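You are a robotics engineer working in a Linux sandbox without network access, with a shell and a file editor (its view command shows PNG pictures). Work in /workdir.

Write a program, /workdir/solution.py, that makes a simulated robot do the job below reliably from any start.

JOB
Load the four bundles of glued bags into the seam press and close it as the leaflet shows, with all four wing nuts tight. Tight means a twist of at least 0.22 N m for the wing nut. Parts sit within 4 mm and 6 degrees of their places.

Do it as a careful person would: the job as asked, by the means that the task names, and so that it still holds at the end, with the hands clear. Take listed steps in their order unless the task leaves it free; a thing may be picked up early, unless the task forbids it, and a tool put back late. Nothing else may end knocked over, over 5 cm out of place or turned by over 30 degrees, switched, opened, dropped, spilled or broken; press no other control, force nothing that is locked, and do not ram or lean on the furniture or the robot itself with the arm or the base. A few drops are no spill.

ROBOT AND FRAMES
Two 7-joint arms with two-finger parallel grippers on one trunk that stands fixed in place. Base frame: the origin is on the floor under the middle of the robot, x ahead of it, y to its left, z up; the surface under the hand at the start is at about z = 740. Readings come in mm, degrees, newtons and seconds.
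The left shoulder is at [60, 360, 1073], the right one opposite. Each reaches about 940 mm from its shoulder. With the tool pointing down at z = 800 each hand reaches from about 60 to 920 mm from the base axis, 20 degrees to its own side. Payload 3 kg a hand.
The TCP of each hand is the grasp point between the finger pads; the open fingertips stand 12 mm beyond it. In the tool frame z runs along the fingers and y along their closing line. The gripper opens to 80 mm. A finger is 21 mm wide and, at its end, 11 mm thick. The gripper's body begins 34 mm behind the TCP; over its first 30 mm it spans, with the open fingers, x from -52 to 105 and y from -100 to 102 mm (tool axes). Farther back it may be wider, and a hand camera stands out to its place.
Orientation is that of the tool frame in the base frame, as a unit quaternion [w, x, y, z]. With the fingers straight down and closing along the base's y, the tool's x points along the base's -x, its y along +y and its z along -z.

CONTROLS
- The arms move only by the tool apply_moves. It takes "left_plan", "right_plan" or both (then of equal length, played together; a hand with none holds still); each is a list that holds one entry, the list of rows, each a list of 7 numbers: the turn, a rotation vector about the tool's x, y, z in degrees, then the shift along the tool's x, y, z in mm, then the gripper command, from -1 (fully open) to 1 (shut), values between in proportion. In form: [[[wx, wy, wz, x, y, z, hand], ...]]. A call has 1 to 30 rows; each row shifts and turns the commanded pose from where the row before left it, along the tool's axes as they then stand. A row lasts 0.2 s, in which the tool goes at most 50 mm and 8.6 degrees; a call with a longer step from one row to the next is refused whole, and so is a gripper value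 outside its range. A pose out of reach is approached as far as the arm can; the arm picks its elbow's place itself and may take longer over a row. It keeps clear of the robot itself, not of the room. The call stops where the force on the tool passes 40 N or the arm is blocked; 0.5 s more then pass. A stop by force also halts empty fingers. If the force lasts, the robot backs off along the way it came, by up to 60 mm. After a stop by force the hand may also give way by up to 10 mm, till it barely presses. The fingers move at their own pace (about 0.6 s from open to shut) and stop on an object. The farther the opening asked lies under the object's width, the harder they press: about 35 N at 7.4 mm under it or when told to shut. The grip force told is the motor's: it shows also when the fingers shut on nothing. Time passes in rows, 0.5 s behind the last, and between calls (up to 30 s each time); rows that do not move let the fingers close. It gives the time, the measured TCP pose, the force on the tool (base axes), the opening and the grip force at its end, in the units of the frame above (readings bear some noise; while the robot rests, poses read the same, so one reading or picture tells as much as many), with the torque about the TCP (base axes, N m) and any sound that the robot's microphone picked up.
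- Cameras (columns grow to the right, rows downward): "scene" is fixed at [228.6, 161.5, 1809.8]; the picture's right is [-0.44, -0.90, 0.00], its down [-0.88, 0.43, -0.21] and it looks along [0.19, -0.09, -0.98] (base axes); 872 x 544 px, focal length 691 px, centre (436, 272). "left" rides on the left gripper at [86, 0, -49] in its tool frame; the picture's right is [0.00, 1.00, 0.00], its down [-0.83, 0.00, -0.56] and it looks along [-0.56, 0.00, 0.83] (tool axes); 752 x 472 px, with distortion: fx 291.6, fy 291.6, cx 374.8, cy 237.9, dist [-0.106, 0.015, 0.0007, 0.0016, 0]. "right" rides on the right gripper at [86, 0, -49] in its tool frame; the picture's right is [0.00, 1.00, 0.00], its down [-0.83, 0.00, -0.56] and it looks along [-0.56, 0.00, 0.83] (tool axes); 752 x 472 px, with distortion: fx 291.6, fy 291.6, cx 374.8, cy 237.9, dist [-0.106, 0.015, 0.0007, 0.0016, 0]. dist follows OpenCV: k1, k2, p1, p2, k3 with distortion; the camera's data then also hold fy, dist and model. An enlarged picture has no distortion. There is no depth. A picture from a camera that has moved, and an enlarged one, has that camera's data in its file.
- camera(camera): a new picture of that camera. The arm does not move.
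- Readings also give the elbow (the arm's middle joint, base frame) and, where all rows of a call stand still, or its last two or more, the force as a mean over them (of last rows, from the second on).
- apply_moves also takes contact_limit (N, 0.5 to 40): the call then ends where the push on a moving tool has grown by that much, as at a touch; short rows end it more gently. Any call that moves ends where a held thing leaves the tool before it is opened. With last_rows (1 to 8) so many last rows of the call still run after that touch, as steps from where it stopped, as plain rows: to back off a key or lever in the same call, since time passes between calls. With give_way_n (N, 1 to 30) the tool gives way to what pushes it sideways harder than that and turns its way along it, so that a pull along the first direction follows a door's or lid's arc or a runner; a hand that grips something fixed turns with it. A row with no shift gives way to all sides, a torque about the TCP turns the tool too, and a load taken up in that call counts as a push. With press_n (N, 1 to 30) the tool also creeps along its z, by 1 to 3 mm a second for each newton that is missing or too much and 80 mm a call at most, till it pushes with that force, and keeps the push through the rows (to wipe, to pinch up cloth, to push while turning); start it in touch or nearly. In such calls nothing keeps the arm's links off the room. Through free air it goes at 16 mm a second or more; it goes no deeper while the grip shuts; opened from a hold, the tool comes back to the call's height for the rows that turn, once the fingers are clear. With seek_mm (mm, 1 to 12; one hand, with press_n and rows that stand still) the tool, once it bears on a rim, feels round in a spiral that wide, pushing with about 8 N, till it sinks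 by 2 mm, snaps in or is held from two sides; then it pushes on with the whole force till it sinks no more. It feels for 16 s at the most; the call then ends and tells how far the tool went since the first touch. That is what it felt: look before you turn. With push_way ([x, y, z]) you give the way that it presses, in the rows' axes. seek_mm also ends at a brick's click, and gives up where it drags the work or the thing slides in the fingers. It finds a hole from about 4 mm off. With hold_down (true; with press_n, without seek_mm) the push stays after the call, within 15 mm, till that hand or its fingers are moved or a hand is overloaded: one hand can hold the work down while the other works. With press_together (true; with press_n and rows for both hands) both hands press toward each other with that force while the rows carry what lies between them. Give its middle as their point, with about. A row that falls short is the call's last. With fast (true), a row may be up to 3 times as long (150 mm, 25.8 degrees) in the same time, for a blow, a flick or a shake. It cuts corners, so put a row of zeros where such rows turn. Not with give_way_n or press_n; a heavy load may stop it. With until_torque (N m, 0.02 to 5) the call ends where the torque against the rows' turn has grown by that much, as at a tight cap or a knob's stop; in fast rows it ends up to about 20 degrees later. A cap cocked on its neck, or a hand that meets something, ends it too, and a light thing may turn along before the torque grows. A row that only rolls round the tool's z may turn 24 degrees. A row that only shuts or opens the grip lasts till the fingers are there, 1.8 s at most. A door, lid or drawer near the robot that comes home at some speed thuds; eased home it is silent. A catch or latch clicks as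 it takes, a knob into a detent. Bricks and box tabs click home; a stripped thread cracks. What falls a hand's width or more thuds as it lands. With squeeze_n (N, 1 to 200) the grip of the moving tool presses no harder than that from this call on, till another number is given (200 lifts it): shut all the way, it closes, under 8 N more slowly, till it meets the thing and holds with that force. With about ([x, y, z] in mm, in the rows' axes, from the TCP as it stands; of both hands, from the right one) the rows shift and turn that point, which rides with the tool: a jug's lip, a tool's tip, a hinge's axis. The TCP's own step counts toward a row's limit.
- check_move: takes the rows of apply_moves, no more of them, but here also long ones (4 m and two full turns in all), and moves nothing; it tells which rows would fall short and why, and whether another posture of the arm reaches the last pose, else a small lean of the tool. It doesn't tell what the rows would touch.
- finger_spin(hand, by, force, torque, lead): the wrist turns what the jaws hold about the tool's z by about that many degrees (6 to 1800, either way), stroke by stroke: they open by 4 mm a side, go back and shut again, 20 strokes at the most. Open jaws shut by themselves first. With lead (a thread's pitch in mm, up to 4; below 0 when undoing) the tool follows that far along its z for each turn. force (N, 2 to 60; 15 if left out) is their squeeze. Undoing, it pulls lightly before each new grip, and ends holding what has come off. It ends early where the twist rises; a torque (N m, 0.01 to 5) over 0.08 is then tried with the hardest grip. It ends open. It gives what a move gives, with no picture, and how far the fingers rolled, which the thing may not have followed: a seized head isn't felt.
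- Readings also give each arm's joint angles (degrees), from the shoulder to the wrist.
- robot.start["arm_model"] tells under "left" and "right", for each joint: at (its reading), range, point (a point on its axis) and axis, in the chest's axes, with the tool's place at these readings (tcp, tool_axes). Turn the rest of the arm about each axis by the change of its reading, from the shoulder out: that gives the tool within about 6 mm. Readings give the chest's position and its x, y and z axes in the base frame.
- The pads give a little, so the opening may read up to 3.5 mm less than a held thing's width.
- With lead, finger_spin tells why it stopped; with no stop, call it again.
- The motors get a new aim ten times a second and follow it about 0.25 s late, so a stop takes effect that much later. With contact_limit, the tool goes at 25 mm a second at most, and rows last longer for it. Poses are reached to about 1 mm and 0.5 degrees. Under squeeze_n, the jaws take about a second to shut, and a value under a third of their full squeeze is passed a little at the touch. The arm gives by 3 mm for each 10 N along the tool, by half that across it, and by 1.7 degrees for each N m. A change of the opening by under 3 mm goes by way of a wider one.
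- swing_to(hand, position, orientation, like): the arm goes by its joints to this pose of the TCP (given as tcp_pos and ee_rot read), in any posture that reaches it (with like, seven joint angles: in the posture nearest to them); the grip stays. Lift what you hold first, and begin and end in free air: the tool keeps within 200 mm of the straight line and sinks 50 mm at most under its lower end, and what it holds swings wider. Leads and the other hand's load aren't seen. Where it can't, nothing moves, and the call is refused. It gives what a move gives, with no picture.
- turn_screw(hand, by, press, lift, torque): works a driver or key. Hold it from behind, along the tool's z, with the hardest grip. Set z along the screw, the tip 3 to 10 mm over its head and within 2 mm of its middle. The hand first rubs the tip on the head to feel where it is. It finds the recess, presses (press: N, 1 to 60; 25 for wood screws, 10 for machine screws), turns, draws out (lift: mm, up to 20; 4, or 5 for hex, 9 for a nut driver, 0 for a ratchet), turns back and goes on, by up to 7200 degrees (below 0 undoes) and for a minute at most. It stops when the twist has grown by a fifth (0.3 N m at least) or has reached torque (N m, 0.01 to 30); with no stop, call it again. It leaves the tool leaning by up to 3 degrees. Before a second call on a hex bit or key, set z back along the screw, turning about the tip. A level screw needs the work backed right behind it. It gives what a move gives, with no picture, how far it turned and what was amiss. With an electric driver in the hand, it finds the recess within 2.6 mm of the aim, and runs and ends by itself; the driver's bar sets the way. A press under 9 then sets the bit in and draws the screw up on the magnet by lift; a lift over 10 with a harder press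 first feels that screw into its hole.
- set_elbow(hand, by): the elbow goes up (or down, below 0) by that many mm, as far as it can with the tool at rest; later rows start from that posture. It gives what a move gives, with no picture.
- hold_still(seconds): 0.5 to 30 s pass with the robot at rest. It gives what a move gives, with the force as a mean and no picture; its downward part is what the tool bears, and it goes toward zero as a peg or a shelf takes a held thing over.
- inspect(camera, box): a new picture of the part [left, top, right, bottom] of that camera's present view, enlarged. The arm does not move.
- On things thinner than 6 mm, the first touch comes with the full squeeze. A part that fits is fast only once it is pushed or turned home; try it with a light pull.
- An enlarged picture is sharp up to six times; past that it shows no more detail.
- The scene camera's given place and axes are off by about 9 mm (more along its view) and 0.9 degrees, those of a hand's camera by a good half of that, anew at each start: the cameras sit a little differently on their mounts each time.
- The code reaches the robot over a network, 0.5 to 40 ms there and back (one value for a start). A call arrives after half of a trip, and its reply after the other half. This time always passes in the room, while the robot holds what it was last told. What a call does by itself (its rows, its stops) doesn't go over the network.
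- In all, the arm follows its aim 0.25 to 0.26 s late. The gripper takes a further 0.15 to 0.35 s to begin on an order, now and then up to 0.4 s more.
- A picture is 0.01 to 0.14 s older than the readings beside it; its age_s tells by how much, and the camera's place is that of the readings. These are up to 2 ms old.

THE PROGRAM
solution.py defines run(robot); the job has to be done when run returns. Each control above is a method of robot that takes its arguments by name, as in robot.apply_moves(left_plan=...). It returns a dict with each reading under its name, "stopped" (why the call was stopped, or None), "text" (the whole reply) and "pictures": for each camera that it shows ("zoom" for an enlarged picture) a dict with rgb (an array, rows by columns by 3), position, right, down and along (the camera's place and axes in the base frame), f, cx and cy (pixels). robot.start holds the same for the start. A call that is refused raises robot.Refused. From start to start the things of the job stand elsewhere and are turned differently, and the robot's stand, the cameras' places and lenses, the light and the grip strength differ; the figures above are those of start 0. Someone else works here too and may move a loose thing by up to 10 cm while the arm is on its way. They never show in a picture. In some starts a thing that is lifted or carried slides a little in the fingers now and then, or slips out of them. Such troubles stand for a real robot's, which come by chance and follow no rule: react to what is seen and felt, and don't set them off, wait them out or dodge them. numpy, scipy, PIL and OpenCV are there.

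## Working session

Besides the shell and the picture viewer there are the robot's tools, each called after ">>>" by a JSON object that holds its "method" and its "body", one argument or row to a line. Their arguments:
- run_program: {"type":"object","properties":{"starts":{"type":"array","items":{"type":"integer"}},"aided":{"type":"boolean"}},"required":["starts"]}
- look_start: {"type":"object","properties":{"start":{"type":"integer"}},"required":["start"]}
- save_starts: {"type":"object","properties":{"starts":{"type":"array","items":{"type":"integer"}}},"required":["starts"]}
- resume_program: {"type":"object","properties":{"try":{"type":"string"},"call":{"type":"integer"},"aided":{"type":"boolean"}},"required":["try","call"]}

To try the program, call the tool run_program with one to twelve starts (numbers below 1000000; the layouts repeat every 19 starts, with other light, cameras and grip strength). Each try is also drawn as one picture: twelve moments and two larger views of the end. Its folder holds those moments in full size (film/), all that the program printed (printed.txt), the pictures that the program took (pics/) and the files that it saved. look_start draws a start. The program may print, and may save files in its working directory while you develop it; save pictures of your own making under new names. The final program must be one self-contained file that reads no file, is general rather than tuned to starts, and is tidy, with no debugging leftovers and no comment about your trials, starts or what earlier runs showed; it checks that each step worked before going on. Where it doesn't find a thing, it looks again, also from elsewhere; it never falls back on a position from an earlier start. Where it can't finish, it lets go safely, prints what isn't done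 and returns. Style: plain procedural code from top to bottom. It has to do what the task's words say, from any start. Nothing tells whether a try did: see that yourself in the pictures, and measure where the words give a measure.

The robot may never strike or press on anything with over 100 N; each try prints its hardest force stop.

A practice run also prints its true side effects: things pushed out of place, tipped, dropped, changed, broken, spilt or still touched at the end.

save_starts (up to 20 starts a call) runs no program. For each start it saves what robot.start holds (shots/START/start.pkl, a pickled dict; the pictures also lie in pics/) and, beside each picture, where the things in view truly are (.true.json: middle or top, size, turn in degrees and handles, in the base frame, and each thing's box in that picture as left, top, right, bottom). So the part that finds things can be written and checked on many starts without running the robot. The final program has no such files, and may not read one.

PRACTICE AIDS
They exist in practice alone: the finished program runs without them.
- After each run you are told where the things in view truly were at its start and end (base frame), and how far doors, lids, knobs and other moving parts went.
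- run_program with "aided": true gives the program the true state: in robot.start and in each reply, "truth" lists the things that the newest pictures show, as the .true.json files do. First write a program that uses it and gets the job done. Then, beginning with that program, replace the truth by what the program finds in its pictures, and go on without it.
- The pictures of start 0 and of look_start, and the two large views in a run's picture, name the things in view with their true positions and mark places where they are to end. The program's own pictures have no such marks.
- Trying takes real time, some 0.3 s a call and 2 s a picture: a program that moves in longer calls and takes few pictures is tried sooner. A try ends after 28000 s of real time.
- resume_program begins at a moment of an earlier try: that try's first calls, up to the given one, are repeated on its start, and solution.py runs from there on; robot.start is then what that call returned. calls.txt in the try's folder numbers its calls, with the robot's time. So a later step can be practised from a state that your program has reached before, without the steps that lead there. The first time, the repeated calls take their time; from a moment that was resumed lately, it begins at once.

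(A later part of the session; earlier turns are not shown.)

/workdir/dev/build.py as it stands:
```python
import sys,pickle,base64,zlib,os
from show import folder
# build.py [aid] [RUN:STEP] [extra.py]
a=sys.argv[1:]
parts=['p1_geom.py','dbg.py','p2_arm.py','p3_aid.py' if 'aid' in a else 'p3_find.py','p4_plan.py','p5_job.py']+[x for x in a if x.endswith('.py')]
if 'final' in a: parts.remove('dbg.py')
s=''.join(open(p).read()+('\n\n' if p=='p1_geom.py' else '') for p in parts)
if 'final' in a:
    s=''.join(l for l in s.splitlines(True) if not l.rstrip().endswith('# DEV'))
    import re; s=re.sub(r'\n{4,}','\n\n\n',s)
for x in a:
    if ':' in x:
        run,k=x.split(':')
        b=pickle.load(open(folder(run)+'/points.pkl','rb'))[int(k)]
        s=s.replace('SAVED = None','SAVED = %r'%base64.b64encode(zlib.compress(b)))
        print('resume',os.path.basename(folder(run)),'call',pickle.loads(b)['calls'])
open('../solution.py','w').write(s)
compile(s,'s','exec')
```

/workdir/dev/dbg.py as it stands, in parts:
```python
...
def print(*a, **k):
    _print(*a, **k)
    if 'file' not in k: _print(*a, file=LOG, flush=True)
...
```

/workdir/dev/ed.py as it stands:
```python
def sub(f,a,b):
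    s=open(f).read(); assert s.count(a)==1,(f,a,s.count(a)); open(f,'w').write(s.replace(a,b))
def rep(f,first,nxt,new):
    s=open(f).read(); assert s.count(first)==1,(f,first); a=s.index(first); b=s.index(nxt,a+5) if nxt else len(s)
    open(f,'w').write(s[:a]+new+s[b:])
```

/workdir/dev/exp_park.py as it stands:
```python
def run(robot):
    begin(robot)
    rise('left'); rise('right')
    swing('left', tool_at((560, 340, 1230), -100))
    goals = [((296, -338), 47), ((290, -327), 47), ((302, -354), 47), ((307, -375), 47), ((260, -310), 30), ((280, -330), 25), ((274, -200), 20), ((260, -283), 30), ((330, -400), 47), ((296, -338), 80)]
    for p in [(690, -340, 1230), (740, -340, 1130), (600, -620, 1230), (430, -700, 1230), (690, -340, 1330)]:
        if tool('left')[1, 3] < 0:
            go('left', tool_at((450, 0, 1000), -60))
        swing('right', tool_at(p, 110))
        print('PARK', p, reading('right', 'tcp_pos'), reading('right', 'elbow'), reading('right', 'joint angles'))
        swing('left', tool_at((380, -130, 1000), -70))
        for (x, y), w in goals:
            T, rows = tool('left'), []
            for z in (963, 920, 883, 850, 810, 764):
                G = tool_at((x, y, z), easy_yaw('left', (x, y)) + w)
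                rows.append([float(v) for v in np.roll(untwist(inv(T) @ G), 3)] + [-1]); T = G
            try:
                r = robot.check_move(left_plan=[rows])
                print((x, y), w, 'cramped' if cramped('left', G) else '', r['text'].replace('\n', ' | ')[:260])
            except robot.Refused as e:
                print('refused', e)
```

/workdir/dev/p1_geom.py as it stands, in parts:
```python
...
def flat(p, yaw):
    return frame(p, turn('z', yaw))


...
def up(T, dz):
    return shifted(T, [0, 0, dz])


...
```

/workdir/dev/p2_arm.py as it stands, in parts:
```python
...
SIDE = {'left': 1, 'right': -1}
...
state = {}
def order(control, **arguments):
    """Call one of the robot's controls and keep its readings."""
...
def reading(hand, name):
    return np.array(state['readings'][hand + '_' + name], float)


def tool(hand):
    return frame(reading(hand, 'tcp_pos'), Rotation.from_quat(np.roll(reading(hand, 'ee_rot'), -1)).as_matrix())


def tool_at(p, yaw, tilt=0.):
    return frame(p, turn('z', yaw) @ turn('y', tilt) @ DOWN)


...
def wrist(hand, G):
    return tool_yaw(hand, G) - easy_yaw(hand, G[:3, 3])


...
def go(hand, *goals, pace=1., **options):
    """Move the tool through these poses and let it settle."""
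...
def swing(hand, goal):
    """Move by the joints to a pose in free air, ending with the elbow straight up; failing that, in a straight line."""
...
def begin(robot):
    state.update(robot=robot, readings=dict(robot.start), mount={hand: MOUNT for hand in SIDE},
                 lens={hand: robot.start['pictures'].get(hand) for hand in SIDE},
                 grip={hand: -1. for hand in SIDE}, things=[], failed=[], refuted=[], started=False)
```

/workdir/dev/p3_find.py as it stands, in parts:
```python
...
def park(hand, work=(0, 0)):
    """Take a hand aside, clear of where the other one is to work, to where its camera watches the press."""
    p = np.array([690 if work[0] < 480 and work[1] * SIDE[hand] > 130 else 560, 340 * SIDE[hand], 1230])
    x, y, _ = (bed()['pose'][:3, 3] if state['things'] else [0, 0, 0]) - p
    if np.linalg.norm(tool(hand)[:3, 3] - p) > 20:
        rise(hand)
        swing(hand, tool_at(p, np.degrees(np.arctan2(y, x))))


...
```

>>> {"method": "run_program", "body": {
  "starts": [104],
  "aided": true
}}

```text
start 104: the program crashed; ended at 13 s after 7 calls; force stops 0; side effects: none; picture: runs/059_start104/film.png
truly, at the start (base frame, mm): press bed middle [383.0, 12.0, 794.0], turned 83.0 degrees; glued sleeve bundle middle [307.0, -375.0, 749.0], turned -69.0 degrees; glued sleeve bundle middle [410.0, -285.0, 749.0], turned -90.0 degrees; thin middle board middle [360.0, 327.0, 748.0], turned -97.0 degrees; glued sleeve bundle middle [521.0, -317.0, 749.0], turned -92.0 degrees; glued sleeve bundle middle [635.0, -343.0, 749.0], turned 105.0 degrees; green top board middle [638.0, 348.0, 756.0], turned 175.0 degrees; clamp bar middle [515.0, -57.0, 746.0], turned 0.0 degrees; clamp bar middle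 [581.0, -6.0, 746.0], turned 10.0 degrees; thick washer middle [610.0, -215.0, 744.0], turned -39.0 degrees; thick washer middle [501.0, 206.0, 744.0], turned 166.0 degrees; thick washer middle [309.0, -243.0, 744.0], turned 145.0 degrees; thick washer middle [487.0, -198.0, 744.0], turned 130.0 degrees; wing nut middle [600.0, 136.0, 751.0], turned 145.0 degrees; wing nut middle [654.0, 7.0, 751.0], turned -17.0 degrees; wing nut middle [575.0, -169.0, 751.0], turned -165.0 degrees
truly, at the end (base frame, mm): press bed middle [383.0, 12.0, 794.0], turned 83.0 degrees; glued sleeve bundle middle [307.0, -375.0, 749.0], turned -69.0 degrees; glued sleeve bundle middle [410.0, -285.0, 749.0], turned -90.0 degrees; thin middle board middle [360.0, 327.0, 748.0], turned -97.0 degrees; glued sleeve bundle middle [521.0, -317.0, 749.0], turned -92.0 degrees; glued sleeve bundle middle [635.0, -343.0, 749.0], turned 105.0 degrees; green top board middle [638.0, 348.0, 756.0], turned 175.0 degrees; clamp bar middle [515.0, -57.0, 746.0], turned 0.0 degrees; clamp bar middle [581.0, -6.0, 746.0], turned 10.0 degrees; thick washer middle [610.0, -215.0, 744.0], turned -39.0 degrees; thick washer middle [501.0, 206.0, 744.0], turned 166.0 degrees; thick washer middle [309.0, -243.0, 744.0], turned 145.0 degrees; thick washer middle [487.0, -198.0, 744.0], turned 130.0 degrees; wing nut middle [600.0, 136.0, 751.0], turned 145.0 degrees; wing nut middle [654.0, 7.0, 751.0], turned -17.0 degrees; wing nut middle [575.0, -169.0, 751.0], turned -165.0 degrees
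PARK (690, -340, 1230) [ 689.2 -339.4 1230.1] [ 219.7 -354.5 1357.1] [   3.1   14.2   -1.5   76.4    0.3   89.4 -108.3]
Traceback (most recent call last):
  File "solution.py", line 1976, in run
    print((x, y), w, 'cramped' if cramped('left', G) else '', r['text'].replace('\n', ' | ')[:260])
                                  ~~~~~~~^^^^^^^^^^^
  File "solution.py", line 1077, in cramped
    joint = put(inv(bed()['pose']), flange + 88 * np.cross(across, G[:3, 2]) + np.outer((-70, 0, 70), across))
                    ~~~^^
  File "solution.py", line 591, in bed
    return state['things'][0]
           ~~~~~~~~~~~~~~~^^^
IndexError: list index out of range
```

```bash
cd /workdir/dev; sed -i "s/^    begin(robot)/    begin(robot); state['things'] = [dict(pose=flat((383, 12, 740), 83))]/" exp_park.py; python build.py exp_park.py
```

```text
(no output)
```

>>> {"method": "run_program", "body": {
  "starts": [104],
  "aided": true
}}

```text
start 104: the program ran to its end; ended at 46 s after 76 calls; force stops 0; side effects: none; picture: runs/060_start104/film.png
truly, at the start (base frame, mm): press bed middle [383.0, 12.0, 794.0], turned 83.0 degrees; glued sleeve bundle middle [307.0, -375.0, 749.0], turned -69.0 degrees; glued sleeve bundle middle [410.0, -285.0, 749.0], turned -90.0 degrees; thin middle board middle [360.0, 327.0, 748.0], turned -97.0 degrees; glued sleeve bundle middle [521.0, -317.0, 749.0], turned -92.0 degrees; glued sleeve bundle middle [635.0, -343.0, 749.0], turned 105.0 degrees; green top board middle [638.0, 348.0, 756.0], turned 175.0 degrees; clamp bar middle [515.0, -57.0, 746.0], turned 0.0 degrees; clamp bar middle [581.0, -6.0, 746.0], turned 10.0 degrees; thick washer middle [610.0, -215.0, 744.0], turned -39.0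 degrees; thick washer middle [501.0, 206.0, 744.0], turned 166.0 degrees; thick washer middle [309.0, -243.0, 744.0], turned 145.0 degrees; thick washer middle [487.0, -198.0, 744.0], turned 130.0 degrees; wing nut middle [600.0, 136.0, 751.0], turned 145.0 degrees; wing nut middle [654.0, 7.0, 751.0], turned -17.0 degrees; wing nut middle [575.0, -169.0, 751.0], turned -165.0 degrees
truly, at the end (base frame, mm): press bed middle [383.0, 12.0, 794.0], turned 83.0 degrees; glued sleeve bundle middle [307.0, -375.0, 749.0], turned -69.0 degrees; glued sleeve bundle middle [410.0, -285.0, 749.0], turned -90.0 degrees; thin middle board middle [360.0, 327.0, 748.0], turned -97.0 degrees; glued sleeve bundle middle [521.0, -317.0, 749.0], turned -92.0 degrees; glued sleeve bundle middle [635.0, -343.0, 749.0], turned 105.0 degrees; green top board middle [638.0, 348.0, 756.0], turned 175.0 degrees; clamp bar middle [515.0, -57.0, 746.0], turned 0.0 degrees; clamp bar middle [581.0, -6.0, 746.0], turned 10.0 degrees; thick washer middle [610.0, -215.0, 744.0], turned -39.0 degrees; thick washer middle [501.0, 206.0, 744.0], turned 166.0 degrees; thick washer middle [309.0, -243.0, 744.0], turned 145.0 degrees; thick washer middle [487.0, -198.0, 744.0], turned 130.0 degrees; wing nut middle [600.0, 136.0, 751.0], turned 145.0 degrees; wing nut middle [654.0, 7.0, 751.0], turned -17.0 degrees; wing nut middle [575.0, -169.0, 751.0], turned -165.0 degrees
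meet the other arm; short by 36.0 mm and 3.0 degrees; another posture of the arm reaches the last pose)
(330, -400) 47  left hand would fall short: row 1, 2, 3, 4, 5, 6 (row 1: the arm is stretched; short by 12.0 mm and 0.0 degrees; no clear posture reaches the last pose from here; it does with the tool turned by [-28.0, -11.0, 0.0] degrees about the base axes)
(296, -338) 80  left hand would fall short: row 2, 3, 4, 5, 6 (row 2: the arm would meet the other arm; short by 31.0 mm and 0.0 degrees; another posture of the arm reaches the last pose)
PARK (690, -340, 1330) [ 689.3 -341.8 1329.7] [ 276.4 -353.9 1318.8] [   0.9   26.3    1.6   42.2   -0.8  111.4 -107.9]
(296, -338) 47  left hand would fall short: row 1 (row 1: the arm would meet the other arm; short by 80.0 mm and 0.0 degrees; another posture of the arm reaches the last pose)
(290, -327) 47  left hand would fall short: row 1 (row 1: the arm would meet the other arm; short by 76.0 mm and 0.0 degrees; another posture of the arm reaches the last pose)
(302, -354) 47  left hand would fall short: row 1 (row 1: the arm would meet the other arm; short by 87.0 mm and 0.0 degrees; another posture of the arm reaches the last pose)
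(307, -375) 47  left hand would fall short: row 1 (row 1: the arm would meet the other arm; short by 103.0 mm and 0.0 degrees; another posture of the arm reaches the last pose)
(260, -310) 30 cramped left hand would fall short: row 1, 2, 3, 6 (row 1: the arm would meet the other arm; short by 84.0 mm and 7.0 degrees; no clear posture reaches the last pose from here; it does with the tool turned by [0.0, 15.0, 0.0] degrees about the base axes)
(280, -330) 25 cramped left hand would fall short: row 1, 2 (row 1: the arm would meet the other arm; short by 88.0 mm and 8.0 degrees; another posture of the arm reaches the last pose)
(274, -200) 20  every row is in reach
(260, -283) 30 cramped left hand would fall short: row 1, 2 (row 1: the arm would meet the other arm; short by 59.0 mm and 5.0 degrees; another posture of the arm reaches the last pose)
(330, -400) 47  left hand would fall short: row 1, 2, 6 (row 1: the arm would meet the other arm; short by 23.0 mm and 0.0 degrees; no clear posture reaches the last pose from here; it does with the tool turned by [-28.0, -11.0, 0.0] degrees about the base axes)
(296, -338) 80  left hand would fall short: row 1, 2 (row 1: the arm would meet the other arm; short by 80.0 mm and 12.0 degrees; another posture of the arm reaches the last pose)
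```

```bash
cd /workdir/runs; sed -e 's/left hand would fall short//; s/the arm would meet the other arm/OTHER/; s/; another posture of the arm reaches the last pose//; s/no clear posture.*//' 060_start104/printed.txt | cut -c1-150
```

```text
PARK (690, -340, 1230) [ 689.  -339.6 1229.6] [ 215.6 -356.1 1360.6] [   3.1   14.1   -1.6   76.8    0.4   89.1 -108.3]
(296, -338) 47  every row is in reach
(290, -327) 47  every row is in reach
(302, -354) 47  every row is in reach
(307, -375) 47  every row is in reach
(260, -310) 30 cramped : row 6 (row 6: the arm would meet the robot's body; short by 21.0 mm and 0.0 degrees; 
(280, -330) 25 cramped every row is in reach
(274, -200) 20  every row is in reach
(260, -283) 30 cramped every row is in reach
(330, -400) 47  : row 1, 6 (row 1: OTHER; short by 12.0 mm and 0.0 degrees; 
(296, -338) 80  every row is in reach
PARK (740, -340, 1130) [ 740.  -340.  1129.5] [ 258.5 -352.7 1334. ] [   2.6   22.9   -1.2   78.5    0.4   78.5 -108.5]
(296, -338) 47  every row is in reach
(290, -327) 47  every row is in reach
(302, -354) 47  every row is in reach
(307, -375) 47  : row 1 (row 1: OTHER; short by 11.0 mm and 0.0 degrees)
(260, -310) 30 cramped : row 6 (row 6: the arm would meet the robot's body; short by 28.0 mm and 0.0 degrees; 
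(280, -330) 25 cramped every row is in reach
(274, -200) 20  every row is in reach
(260, -283) 30 cramped every row is in reach
(330, -400) 47  : row 1 (row 1: OTHER; short by 23.0 mm and 0.0 degrees; 
(296, -338) 80  every row is in reach
PARK (600, -620, 1230) [ 601.2 -619.4 1229.6] [ 174.4 -410.1 1377.3] [ -20.5    7.7   -5.5   85.5    0.7   86.8 -136. ]
(296, -338) 47  : row 2 (row 2: OTHER; short by 9.0 mm and 0.0 degrees)
(290, -327) 47  every row is in reach
(302, -354) 47  : row 2, 3, 4, 5, 6 (row 2: OTHER; short by 32.0 mm and 0.0 degrees)
(307, -375) 47  : row 2, 3, 4, 5, 6 (row 2: OTHER; short by 43.0 mm and 0.0 degrees)
(260, -310) 30 cramped : row 1, 6 (row 1: OTHER; short by 41.0 mm and 4.0 degrees; 
(280, -330) 25 cramped : row 2 (row 2: OTHER; short by 9.0 mm and 0.0 degrees)
(274, -200) 20  every row is in reach
(260, -283) 30 cramped : row 1 (row 1: OTHER; short by 24.0 mm and 2.0 degrees)
(330, -400) 47  : row 2, 3, 4, 5, 6 (row 2: OTHER; short by 29.0 mm and 0.0 degrees; 
(296, -338) 80  : row 2 (row 2: OTHER; short by 11.0 mm and 0.0 degrees)
PARK (430, -700, 1230) [ 429.8 -700.5 1230.5] [  78.  -376.4 1398.1] [ -40.2  -10.5   -2.1  107.1   -0.4   83.3 -152.2]
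(296, -338) 47  : row 2, 3, 4, 5, 6 (row 2: OTHER; short by 21.0 mm and 0.0 degrees)
(290, -327) 47  : row 2 (row 2: OTHER; short by 9.0 mm and 0.0 degrees)
(302, -354) 47  : row 2, 3, 4, 5, 6 (row 2: OTHER; short by 43.0 mm and 0.0 degrees)
(307, -375) 47  : row 1, 2, 3, 4, 5, 6 (row 1: OTHER; short by 11.0 mm and 0.0 degrees)
(260, -310) 30 cramped : row 1, 2, 3, 4, 5, 6 (row 1: OTHER; short by 50.0 mm and 4.0 degrees; 
(280, -330) 25 cramped : row 1, 2, 3, 4, 5, 6 (row 1: OTHER; short by 22.0 mm and 2.0 degrees)
(274, -200) 20  every row is in reach
(260, -283) 30 cramped : row 1, 2, 3, 4, 5, 6 (row 1: OTHER; short by 36.0 mm and 3.0 degrees)
(330, -400) 47  : row 1, 2, 3, 4, 5, 6 (row 1: the arm is stretched; short by 12.0 mm and 0.0 degrees; 
(296, -338) 80  : row 2, 3, 4, 5, 6 (row 2: OTHER; short by 31.0 mm and 0.0 degrees)
PARK (690, -340, 1330) [ 689.3 -341.8 1329.7] [ 276.4 -353.9 1318.8] [   0.9   26.3    1.6   42.2   -0.8  111.4 -107.9]
(296, -338) 47  : row 1 (row 1: OTHER; short by 80.0 mm and 0.0 degrees)
(290, -327) 47  : row 1 (row 1: OTHER; short by 76.0 mm and 0.0 degrees)
(302, -354) 47  : row 1 (row 1: OTHER; short by 87.0 mm and 0.0 degrees)
(307, -375) 47  : row 1 (row 1: OTHER; short by 103.0 mm and 0.0 degrees)
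(260, -310) 30 cramped : row 1, 2, 3, 6 (row 1: OTHER; short by 84.0 mm and 7.0 degrees; 
(280, -330) 25 cramped : row 1, 2 (row 1: OTHER; short by 88.0 mm and 8.0 degrees)
(274, -200) 20  every row is in reach
(260, -283) 30 cramped : row 1, 2 (row 1: OTHER; short by 59.0 mm and 5.0 degrees)
(330, -400) 47  : row 1, 2, 6 (row 1: OTHER; short by 23.0 mm and 0.0 degrees; 
(296, -338) 80  : row 1, 2 (row 1: OTHER; short by 80.0 mm and 12.0 degrees)
```

```bash
cd /workdir/dev; python - <<'E'
s=open('exp_park.py').read()
s=s.replace("[(690, -340, 1230), (740, -340, 1130), (600, -620, 1230), (430, -700, 1230), (690, -340, 1330)]","[(690, -340, 1230), (690, -280, 1230), (670, -200, 1230), (660, -280, 1180), (660, -340, 1180)]")
s=s.replace("swing('right', tool_at(p, 110))","swing('right', tool_at(p, np.degrees(np.arctan2(12 - p[1], 383 - p[0]))))")
s=s.replace("go('left', tool_at((450, 0, 1000), -60))","go('left', tool_at((450, 150, 1000), -60))")
s=s.replace("r['text'].replace('\\n', ' | ')[:260])","r['text'].replace('\\n', ' | ').replace('left hand would fall short','').replace('the arm would meet the other arm','OTHER')[:62])")
s=s.replace("((296, -338), 80)]","((296, -338), 80), ((340, -360), 47), ((400, -330), 47), ((460, -300), 47)]")
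open('exp_park.py','w').write(s)
E
python build.py exp_park.py
```

```text
(no output)
```

>>> {"method": "run_program", "body": {
  "starts": [104],
  "aided": true
}}

```text
start 104: the program ran to its end; ended at 46 s after 91 calls; force stops 0; side effects: none; picture: runs/061_start104/film.png
truly, at the start (base frame, mm): press bed middle [383.0, 12.0, 794.0], turned 83.0 degrees; glued sleeve bundle middle [307.0, -375.0, 749.0], turned -69.0 degrees; glued sleeve bundle middle [410.0, -285.0, 749.0], turned -90.0 degrees; thin middle board middle [360.0, 327.0, 748.0], turned -97.0 degrees; glued sleeve bundle middle [521.0, -317.0, 749.0], turned -92.0 degrees; glued sleeve bundle middle [635.0, -343.0, 749.0], turned 105.0 degrees; green top board middle [638.0, 348.0, 756.0], turned 175.0 degrees; clamp bar middle [515.0, -57.0, 746.0], turned 0.0 degrees; clamp bar middle [581.0, -6.0, 746.0], turned 10.0 degrees; thick washer middle [610.0, -215.0, 744.0], turned -39.0 degrees; thick washer middle [501.0, 206.0, 744.0], turned 166.0 degrees; thick washer middle [309.0, -243.0, 744.0], turned 145.0 degrees; thick washer middle [487.0, -198.0, 744.0], turned 130.0 degrees; wing nut middle [600.0, 136.0, 751.0], turned 145.0 degrees; wing nut middle [654.0, 7.0, 751.0], turned -17.0 degrees; wing nut middle [575.0, -169.0, 751.0], turned -165.0 degrees
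truly, at the end (base frame, mm): press bed middle [383.0, 12.0, 794.0], turned 83.0 degrees; glued sleeve bundle middle [307.0, -375.0, 749.0], turned -69.0 degrees; glued sleeve bundle middle [410.0, -285.0, 749.0], turned -90.0 degrees; thin middle board middle [360.0, 327.0, 748.0], turned -97.0 degrees; glued sleeve bundle middle [521.0, -317.0, 749.0], turned -92.0 degrees; glued sleeve bundle middle [635.0, -343.0, 749.0], turned 105.0 degrees; green top board middle [638.0, 348.0, 756.0], turned 175.0 degrees; clamp bar middle [515.0, -57.0, 746.0], turned 0.0 degrees; clamp bar middle [581.0, -6.0, 746.0], turned 10.0 degrees; thick washer middle [610.0, -215.0, 744.0], turned -39.0 degrees; thick washer middle [501.0, 206.0, 744.0], turned 166.0 degrees; thick washer middle [309.0, -243.0, 744.0], turned 145.0 degrees; thick washer middle [487.0, -198.0, 744.0], turned 130.0 degrees; wing nut middle [600.0, 136.0, 751.0], turned 145.0 degrees; wing nut middle [654.0, 7.0, 751.0], turned -17.0 degrees; wing nut middle [575.0, -169.0, 751.0], turned -165.0 degrees
 
(280, -330) 25 cramped every row is in reach
(274, -200) 20  every row is in reach
(260, -283) 30 cramped every row is in reach
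(330, -400) 47  : row 1, 6 (row 1: the arm is stretched; short by 12.0 mm and 
(296, -338) 80  every row is in reach
(340, -360) 47  every row is in reach
(400, -330) 47  every row is in reach
(460, -300) 47  every row is in reach
PARK (670, -200, 1230) [ 671.2 -200.9 1229.8] [ 214.7 -322.5 1358.6] [  10.7   14.3    4.8   76.5   -1.2   89.2 -128.3]
(296, -338) 47  every row is in reach
(290, -327) 47  every row is in reach
(302, -354) 47  every row is in reach
(307, -375) 47  every row is in reach
(260, -310) 30 cramped : row 6 (row 6: the arm would meet the robot's body; short by 
(280, -330) 25 cramped every row is in reach
(274, -200) 20  every row is in reach
(260, -283) 30 cramped every row is in reach
(330, -400) 47  : row 6 (row 6: the arm is stretched; short by 23.0 mm and 0.0
(296, -338) 80  every row is in reach
(340, -360) 47  every row is in reach
(400, -330) 47  every row is in reach
(460, -300) 47  every row is in reach
PARK (660, -280, 1180) [ 660.4 -279.3 1180.4] [ 183.1 -347.  1375.9] [   6.3    7.9    1.5   92.3   -0.2   79.9 -125.7]
(296, -338) 47  every row is in reach
(290, -327) 47  every row is in reach
(302, -354) 47  every row is in reach
(307, -375) 47  every row is in reach
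(260, -310) 30 cramped : row 6 (row 6: the arm would meet the robot's body; short by 
(280, -330) 25 cramped every row is in reach
(274, -200) 20  every row is in reach
(260, -283) 30 cramped every row is in reach
(330, -400) 47  : row 6 (row 6: the arm is stretched; short by 35.0 mm and 0.0
(296, -338) 80  every row is in reach
(340, -360) 47  every row is in reach
(400, -330) 47  every row is in reach
(460, -300) 47  every row is in reach
PARK (660, -340, 1180) [ 660.9 -339.9 1178.5] [ 181.3 -353.5 1374.8] [ 3.000e+00  7.100e+00 -1.200e+00  9.350e+01  1.000e-01  7.960e+01
 -1.264e+02]
(296, -338) 47  every row is in reach
(290, -327) 47  every row is in reach
(302, -354) 47  every row is in reach
(307, -375) 47  every row is in reach
(260, -310) 30 cramped : row 6 (row 6: the arm would meet the robot's body; short by 
(280, -330) 25 cramped every row is in reach
(274, -200) 20  every row is in reach
(260, -283) 30 cramped every row is in reach
(330, -400) 47  every row is in reach
(296, -338) 80  every row is in reach
(340, -360) 47  every row is in reach
(400, -330) 47  every row is in reach
(460, -300) 47  every row is in reach
```

```bash
cd /workdir/runs; grep -v "every row" 061_start104/printed.txt | cut -c1-150
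```

```text
PARK (690, -340, 1230) [ 689.5 -339.5 1230.1] [ 216.6 -355.1 1359.6] [   3.3   14.4   -1.8   76.2    0.4   89.6 -129.4]
(260, -310) 30 cramped : row 6 (row 6: the arm would meet the robot's body; short by 
(330, -400) 47  : row 1, 6 (row 1: OTHER; short by 12.0 mm and 0.0 degrees; no
PARK (690, -280, 1230) [ 691.4 -280.5 1231. ] [ 221.5 -339.7 1358. ] [ 6.40e+00  1.54e+01  1.00e+00  7.48e+01 -1.00e-01  9.00e+01 -1.29e+02]
(260, -310) 30 cramped : row 6 (row 6: the arm would meet the robot's body; short by 
(330, -400) 47  : row 1, 6 (row 1: the arm is stretched; short by 12.0 mm and 
PARK (670, -200, 1230) [ 671.2 -200.9 1229.8] [ 214.7 -322.5 1358.6] [  10.7   14.3    4.8   76.5   -1.2   89.2 -128.3]
(260, -310) 30 cramped : row 6 (row 6: the arm would meet the robot's body; short by 
(330, -400) 47  : row 6 (row 6: the arm is stretched; short by 23.0 mm and 0.0
PARK (660, -280, 1180) [ 660.4 -279.3 1180.4] [ 183.1 -347.  1375.9] [   6.3    7.9    1.5   92.3   -0.2   79.9 -125.7]
(260, -310) 30 cramped : row 6 (row 6: the arm would meet the robot's body; short by 
(330, -400) 47  : row 6 (row 6: the arm is stretched; short by 35.0 mm and 0.0
PARK (660, -340, 1180) [ 660.9 -339.9 1178.5] [ 181.3 -353.5 1374.8] [ 3.000e+00  7.100e+00 -1.200e+00  9.350e+01  1.000e-01  7.960e+01
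 -1.264e+02]
(260, -310) 30 cramped : row 6 (row 6: the arm would meet the robot's body; short by 
```

```bash
cd /workdir/dev; cat > exp_park2.py <<'E'


def run(robot):
    begin(robot); state['things'] = [dict(pose=flat((383, 12, 740), 83))]
    state['grip']['left'] = 1.
    order('hold_still', seconds=.5)
    def show():
        for hand in SIDE:
            print(hand, reading(hand, 'tcp_pos'), reading(hand, 'elbow'), reading(hand, 'joint angles').tolist(), round(wrist(hand, tool(hand))))
    def check():
        rows = [[0, 0, 0, 0, 0, -20, 1]] * 10
        print(robot.check_move(left_plan=[rows])['text'].replace('\n', ' | ')[:150])
    show(); check()
    for p in [(690, -340, 1230), (690, -280, 1230), (670, -220, 1230)]:
        swing('right', tool_at(p, np.degrees(np.arctan2(12 - p[1], 383 - p[0]))))
        show(); check()
        T = tool('left')
        r = go('left', up(T, 25), up(T, 170), pace=.6); print('lift', r['stopped'], tool('left')[:3, 3])
        r = go('left', up(T, 2), pace=.6); print('down', r['stopped'], tool('left')[:3, 3])
E
python build.py exp_park2.py
```

```text
(no output)
```

>>> {"method": "resume_program", "body": {
  "try": "057_start104",
  "call": 199,
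  "aided": true
}}

```text
start 104: the program ran to its end; ended at 345 s after 17 calls; force stops 0; side effects: none; picture: runs/062_start104/film.png
truly, at the start (base frame, mm): press bed middle [383.0, 12.0, 794.0], turned 83.0 degrees; glued sleeve bundle middle [307.0, -375.0, 749.0], turned -69.0 degrees; glued sleeve bundle middle [410.0, -285.0, 749.0], turned -90.0 degrees; thin middle board middle [360.0, 327.0, 748.0], turned -97.0 degrees; glued sleeve bundle middle [521.0, -317.0, 749.0], turned -92.0 degrees; glued sleeve bundle middle [635.0, -343.0, 749.0], turned 105.0 degrees; green top board middle [638.0, 348.0, 756.0], turned 175.0 degrees; clamp bar middle [515.0, -57.0, 746.0], turned 0.0 degrees; clamp bar middle [581.0, -6.0, 746.0], turned 10.0 degrees; thick washer middle [610.0, -215.0, 744.0], turned -39.0 degrees; thick washer middle [501.0, 206.0, 744.0], turned 166.0 degrees; thick washer middle [309.0, -243.0, 744.0], turned 145.0 degrees; thick washer middle [487.0, -198.0, 744.0], turned 130.0 degrees; wing nut middle [600.0, 136.0, 751.0], turned 145.0 degrees; wing nut middle [654.0, 7.0, 751.0], turned -17.0 degrees; wing nut middle [575.0, -169.0, 751.0], turned -165.0 degrees
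truly, at the end (base frame, mm): press bed middle [383.0, 12.0, 794.0], turned 83.0 degrees; glued sleeve bundle middle [307.0, -375.0, 749.0], turned -69.0 degrees; glued sleeve bundle middle [346.0, 18.0, 773.0], turned -97.0 degrees; thin middle board middle [384.0, 12.0, 790.0], turned -97.0 degrees; glued sleeve bundle middle [421.0, 6.0, 773.0], turned -97.0 degrees; glued sleeve bundle middle [348.0, 18.0, 797.0], turned 83.0 degrees; green top board middle [638.0, 348.0, 756.0], turned 175.0 degrees; clamp bar middle [540.0, -119.0, 746.0], turned 89.0 degrees; clamp bar middle [581.0, -6.0, 746.0], turned 10.0 degrees; thick washer middle [610.0, -215.0, 744.0], turned -39.0 degrees; thick washer middle [501.0, 206.0, 744.0], turned 166.0 degrees; thick washer middle [309.0, -243.0, 744.0], turned 145.0 degrees; thick washer middle [487.0, -198.0, 744.0], turned 130.0 degrees; wing nut middle [600.0, 136.0, 751.0], turned 145.0 degrees; wing nut middle [654.0, 7.0, 751.0], turned -17.0 degrees; wing nut middle [575.0, -169.0, 751.0], turned -165.0 degrees
left [ 289.  -331.3  832.8] [ 251.   118.1 1185.3] [41.0, 58.4, 42.9, 79.3, -42.8, 58.6, 23.0] 47
right [ 690.8 -339.2 1230.3] [ 214.4 -359.2 1358.9] [-1.8, 14.4, 4.5, 76.3, -1.2, 89.5, -128.3] 84
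left hand would fall short: row 10 (row 10: the arm would meet the other arm; short by 15.0 mm and 0.0 degrees; no clear posture reaches the last pose
left [ 289.  -331.3  832.8] [ 251.   118.1 1185.3] [41.0, 58.4, 42.9, 79.3, -42.8, 58.6, 23.0] 47
right [ 690.8 -339.2 1230.3] [ 214.4 -359.2 1358.9] [-1.8, 14.4, 4.5, 76.3, -1.2, 89.5, -128.3] 84
left hand would fall short: row 10 (row 10: the arm would meet the other arm; short by 14.0 mm and 0.0 degrees; no clear posture reaches the last pose
lift stopped in row 3 (left hand): the arm was blocked (arm near the other arm); the commanded pose is now the measured one [ 287.8 -330.6  862.4]
down None [ 289.8 -332.1  833.8]
left [ 289.1 -332.6  834.8] [ 248.8  119.1 1187.1] [41.6, 58.3, 42.2, 78.7, -42.0, 58.7, 22.5] 47
right [ 690.4 -279.4 1229.2] [ 223.2 -340.4 1359.9] [5.7, 15.4, 1.9, 74.8, -0.4, 89.9, -128.9] 84
left hand would fall short: row 10 (row 10: the arm would meet the other arm; short by 15.0 mm and 0.0 degrees; no clear posture reaches the last pose
lift None [ 288.9 -333.  1003.8]
down None [ 288.  -332.3  837.5]
left [ 288.  -332.   837.5] [ 250.1  119.7 1189. ] [41.9, 57.7, 41.7, 79.1, -41.3, 58.5, 22.4] 47
right [ 669.7 -219.4 1231.1] [ 210.  -330.1 1359.8] [9.0, 13.2, 4.7, 77.9, -1.0, 88.9, -127.5] 83
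left hand would fall short: row 10 (row 10: the arm would meet the other arm; short by 11.0 mm and 0.0 degrees; no clear posture reaches the last pose
lift None [ 286.6 -331.2 1006.8]
down None [ 289.4 -331.6  840. ]
```

```bash
cd /workdir/dev; python - <<'E'
from ed import sub
sub('p3_find.py',"""    p = np.array([690 if work[0] < 480 and work[1] * SIDE[hand] > 130 else 560, 340 * SIDE[hand], 1230])
""","""    in_the_way = work[0] < 480 and work[1] * SIDE[hand] > 130
    p = np.array((690, 280, 1230) if in_the_way else (560, 340, 1230)) * (1, SIDE[hand], 1)
""")
E
python build.py final; python lint.py; diff old/final1/solution_final_058.py ../solution.py; mkdir -p old/final2; cp p*.py ../solution.py old/final2/; grep -n "park(" ../solution.py
```

```text
unused top {'run'}
no doc: ['run']
785c785,786
<     p = np.array([690 if work[0] < 480 and work[1] * SIDE[hand] > 130 else 560, 340 * SIDE[hand], 1230])
---
>     in_the_way = work[0] < 480 and work[1] * SIDE[hand] > 130
>     p = np.array((690, 280, 1230) if in_the_way else (560, 340, 1230)) * (1, SIDE[hand], 1)
783:def park(hand, work=(0, 0)):
796:        park(OTHER[hand])
892:    park(OTHER[hand])
1248:    park(OTHER[hand], G[:2, 3])
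1853:            park(hand)
```

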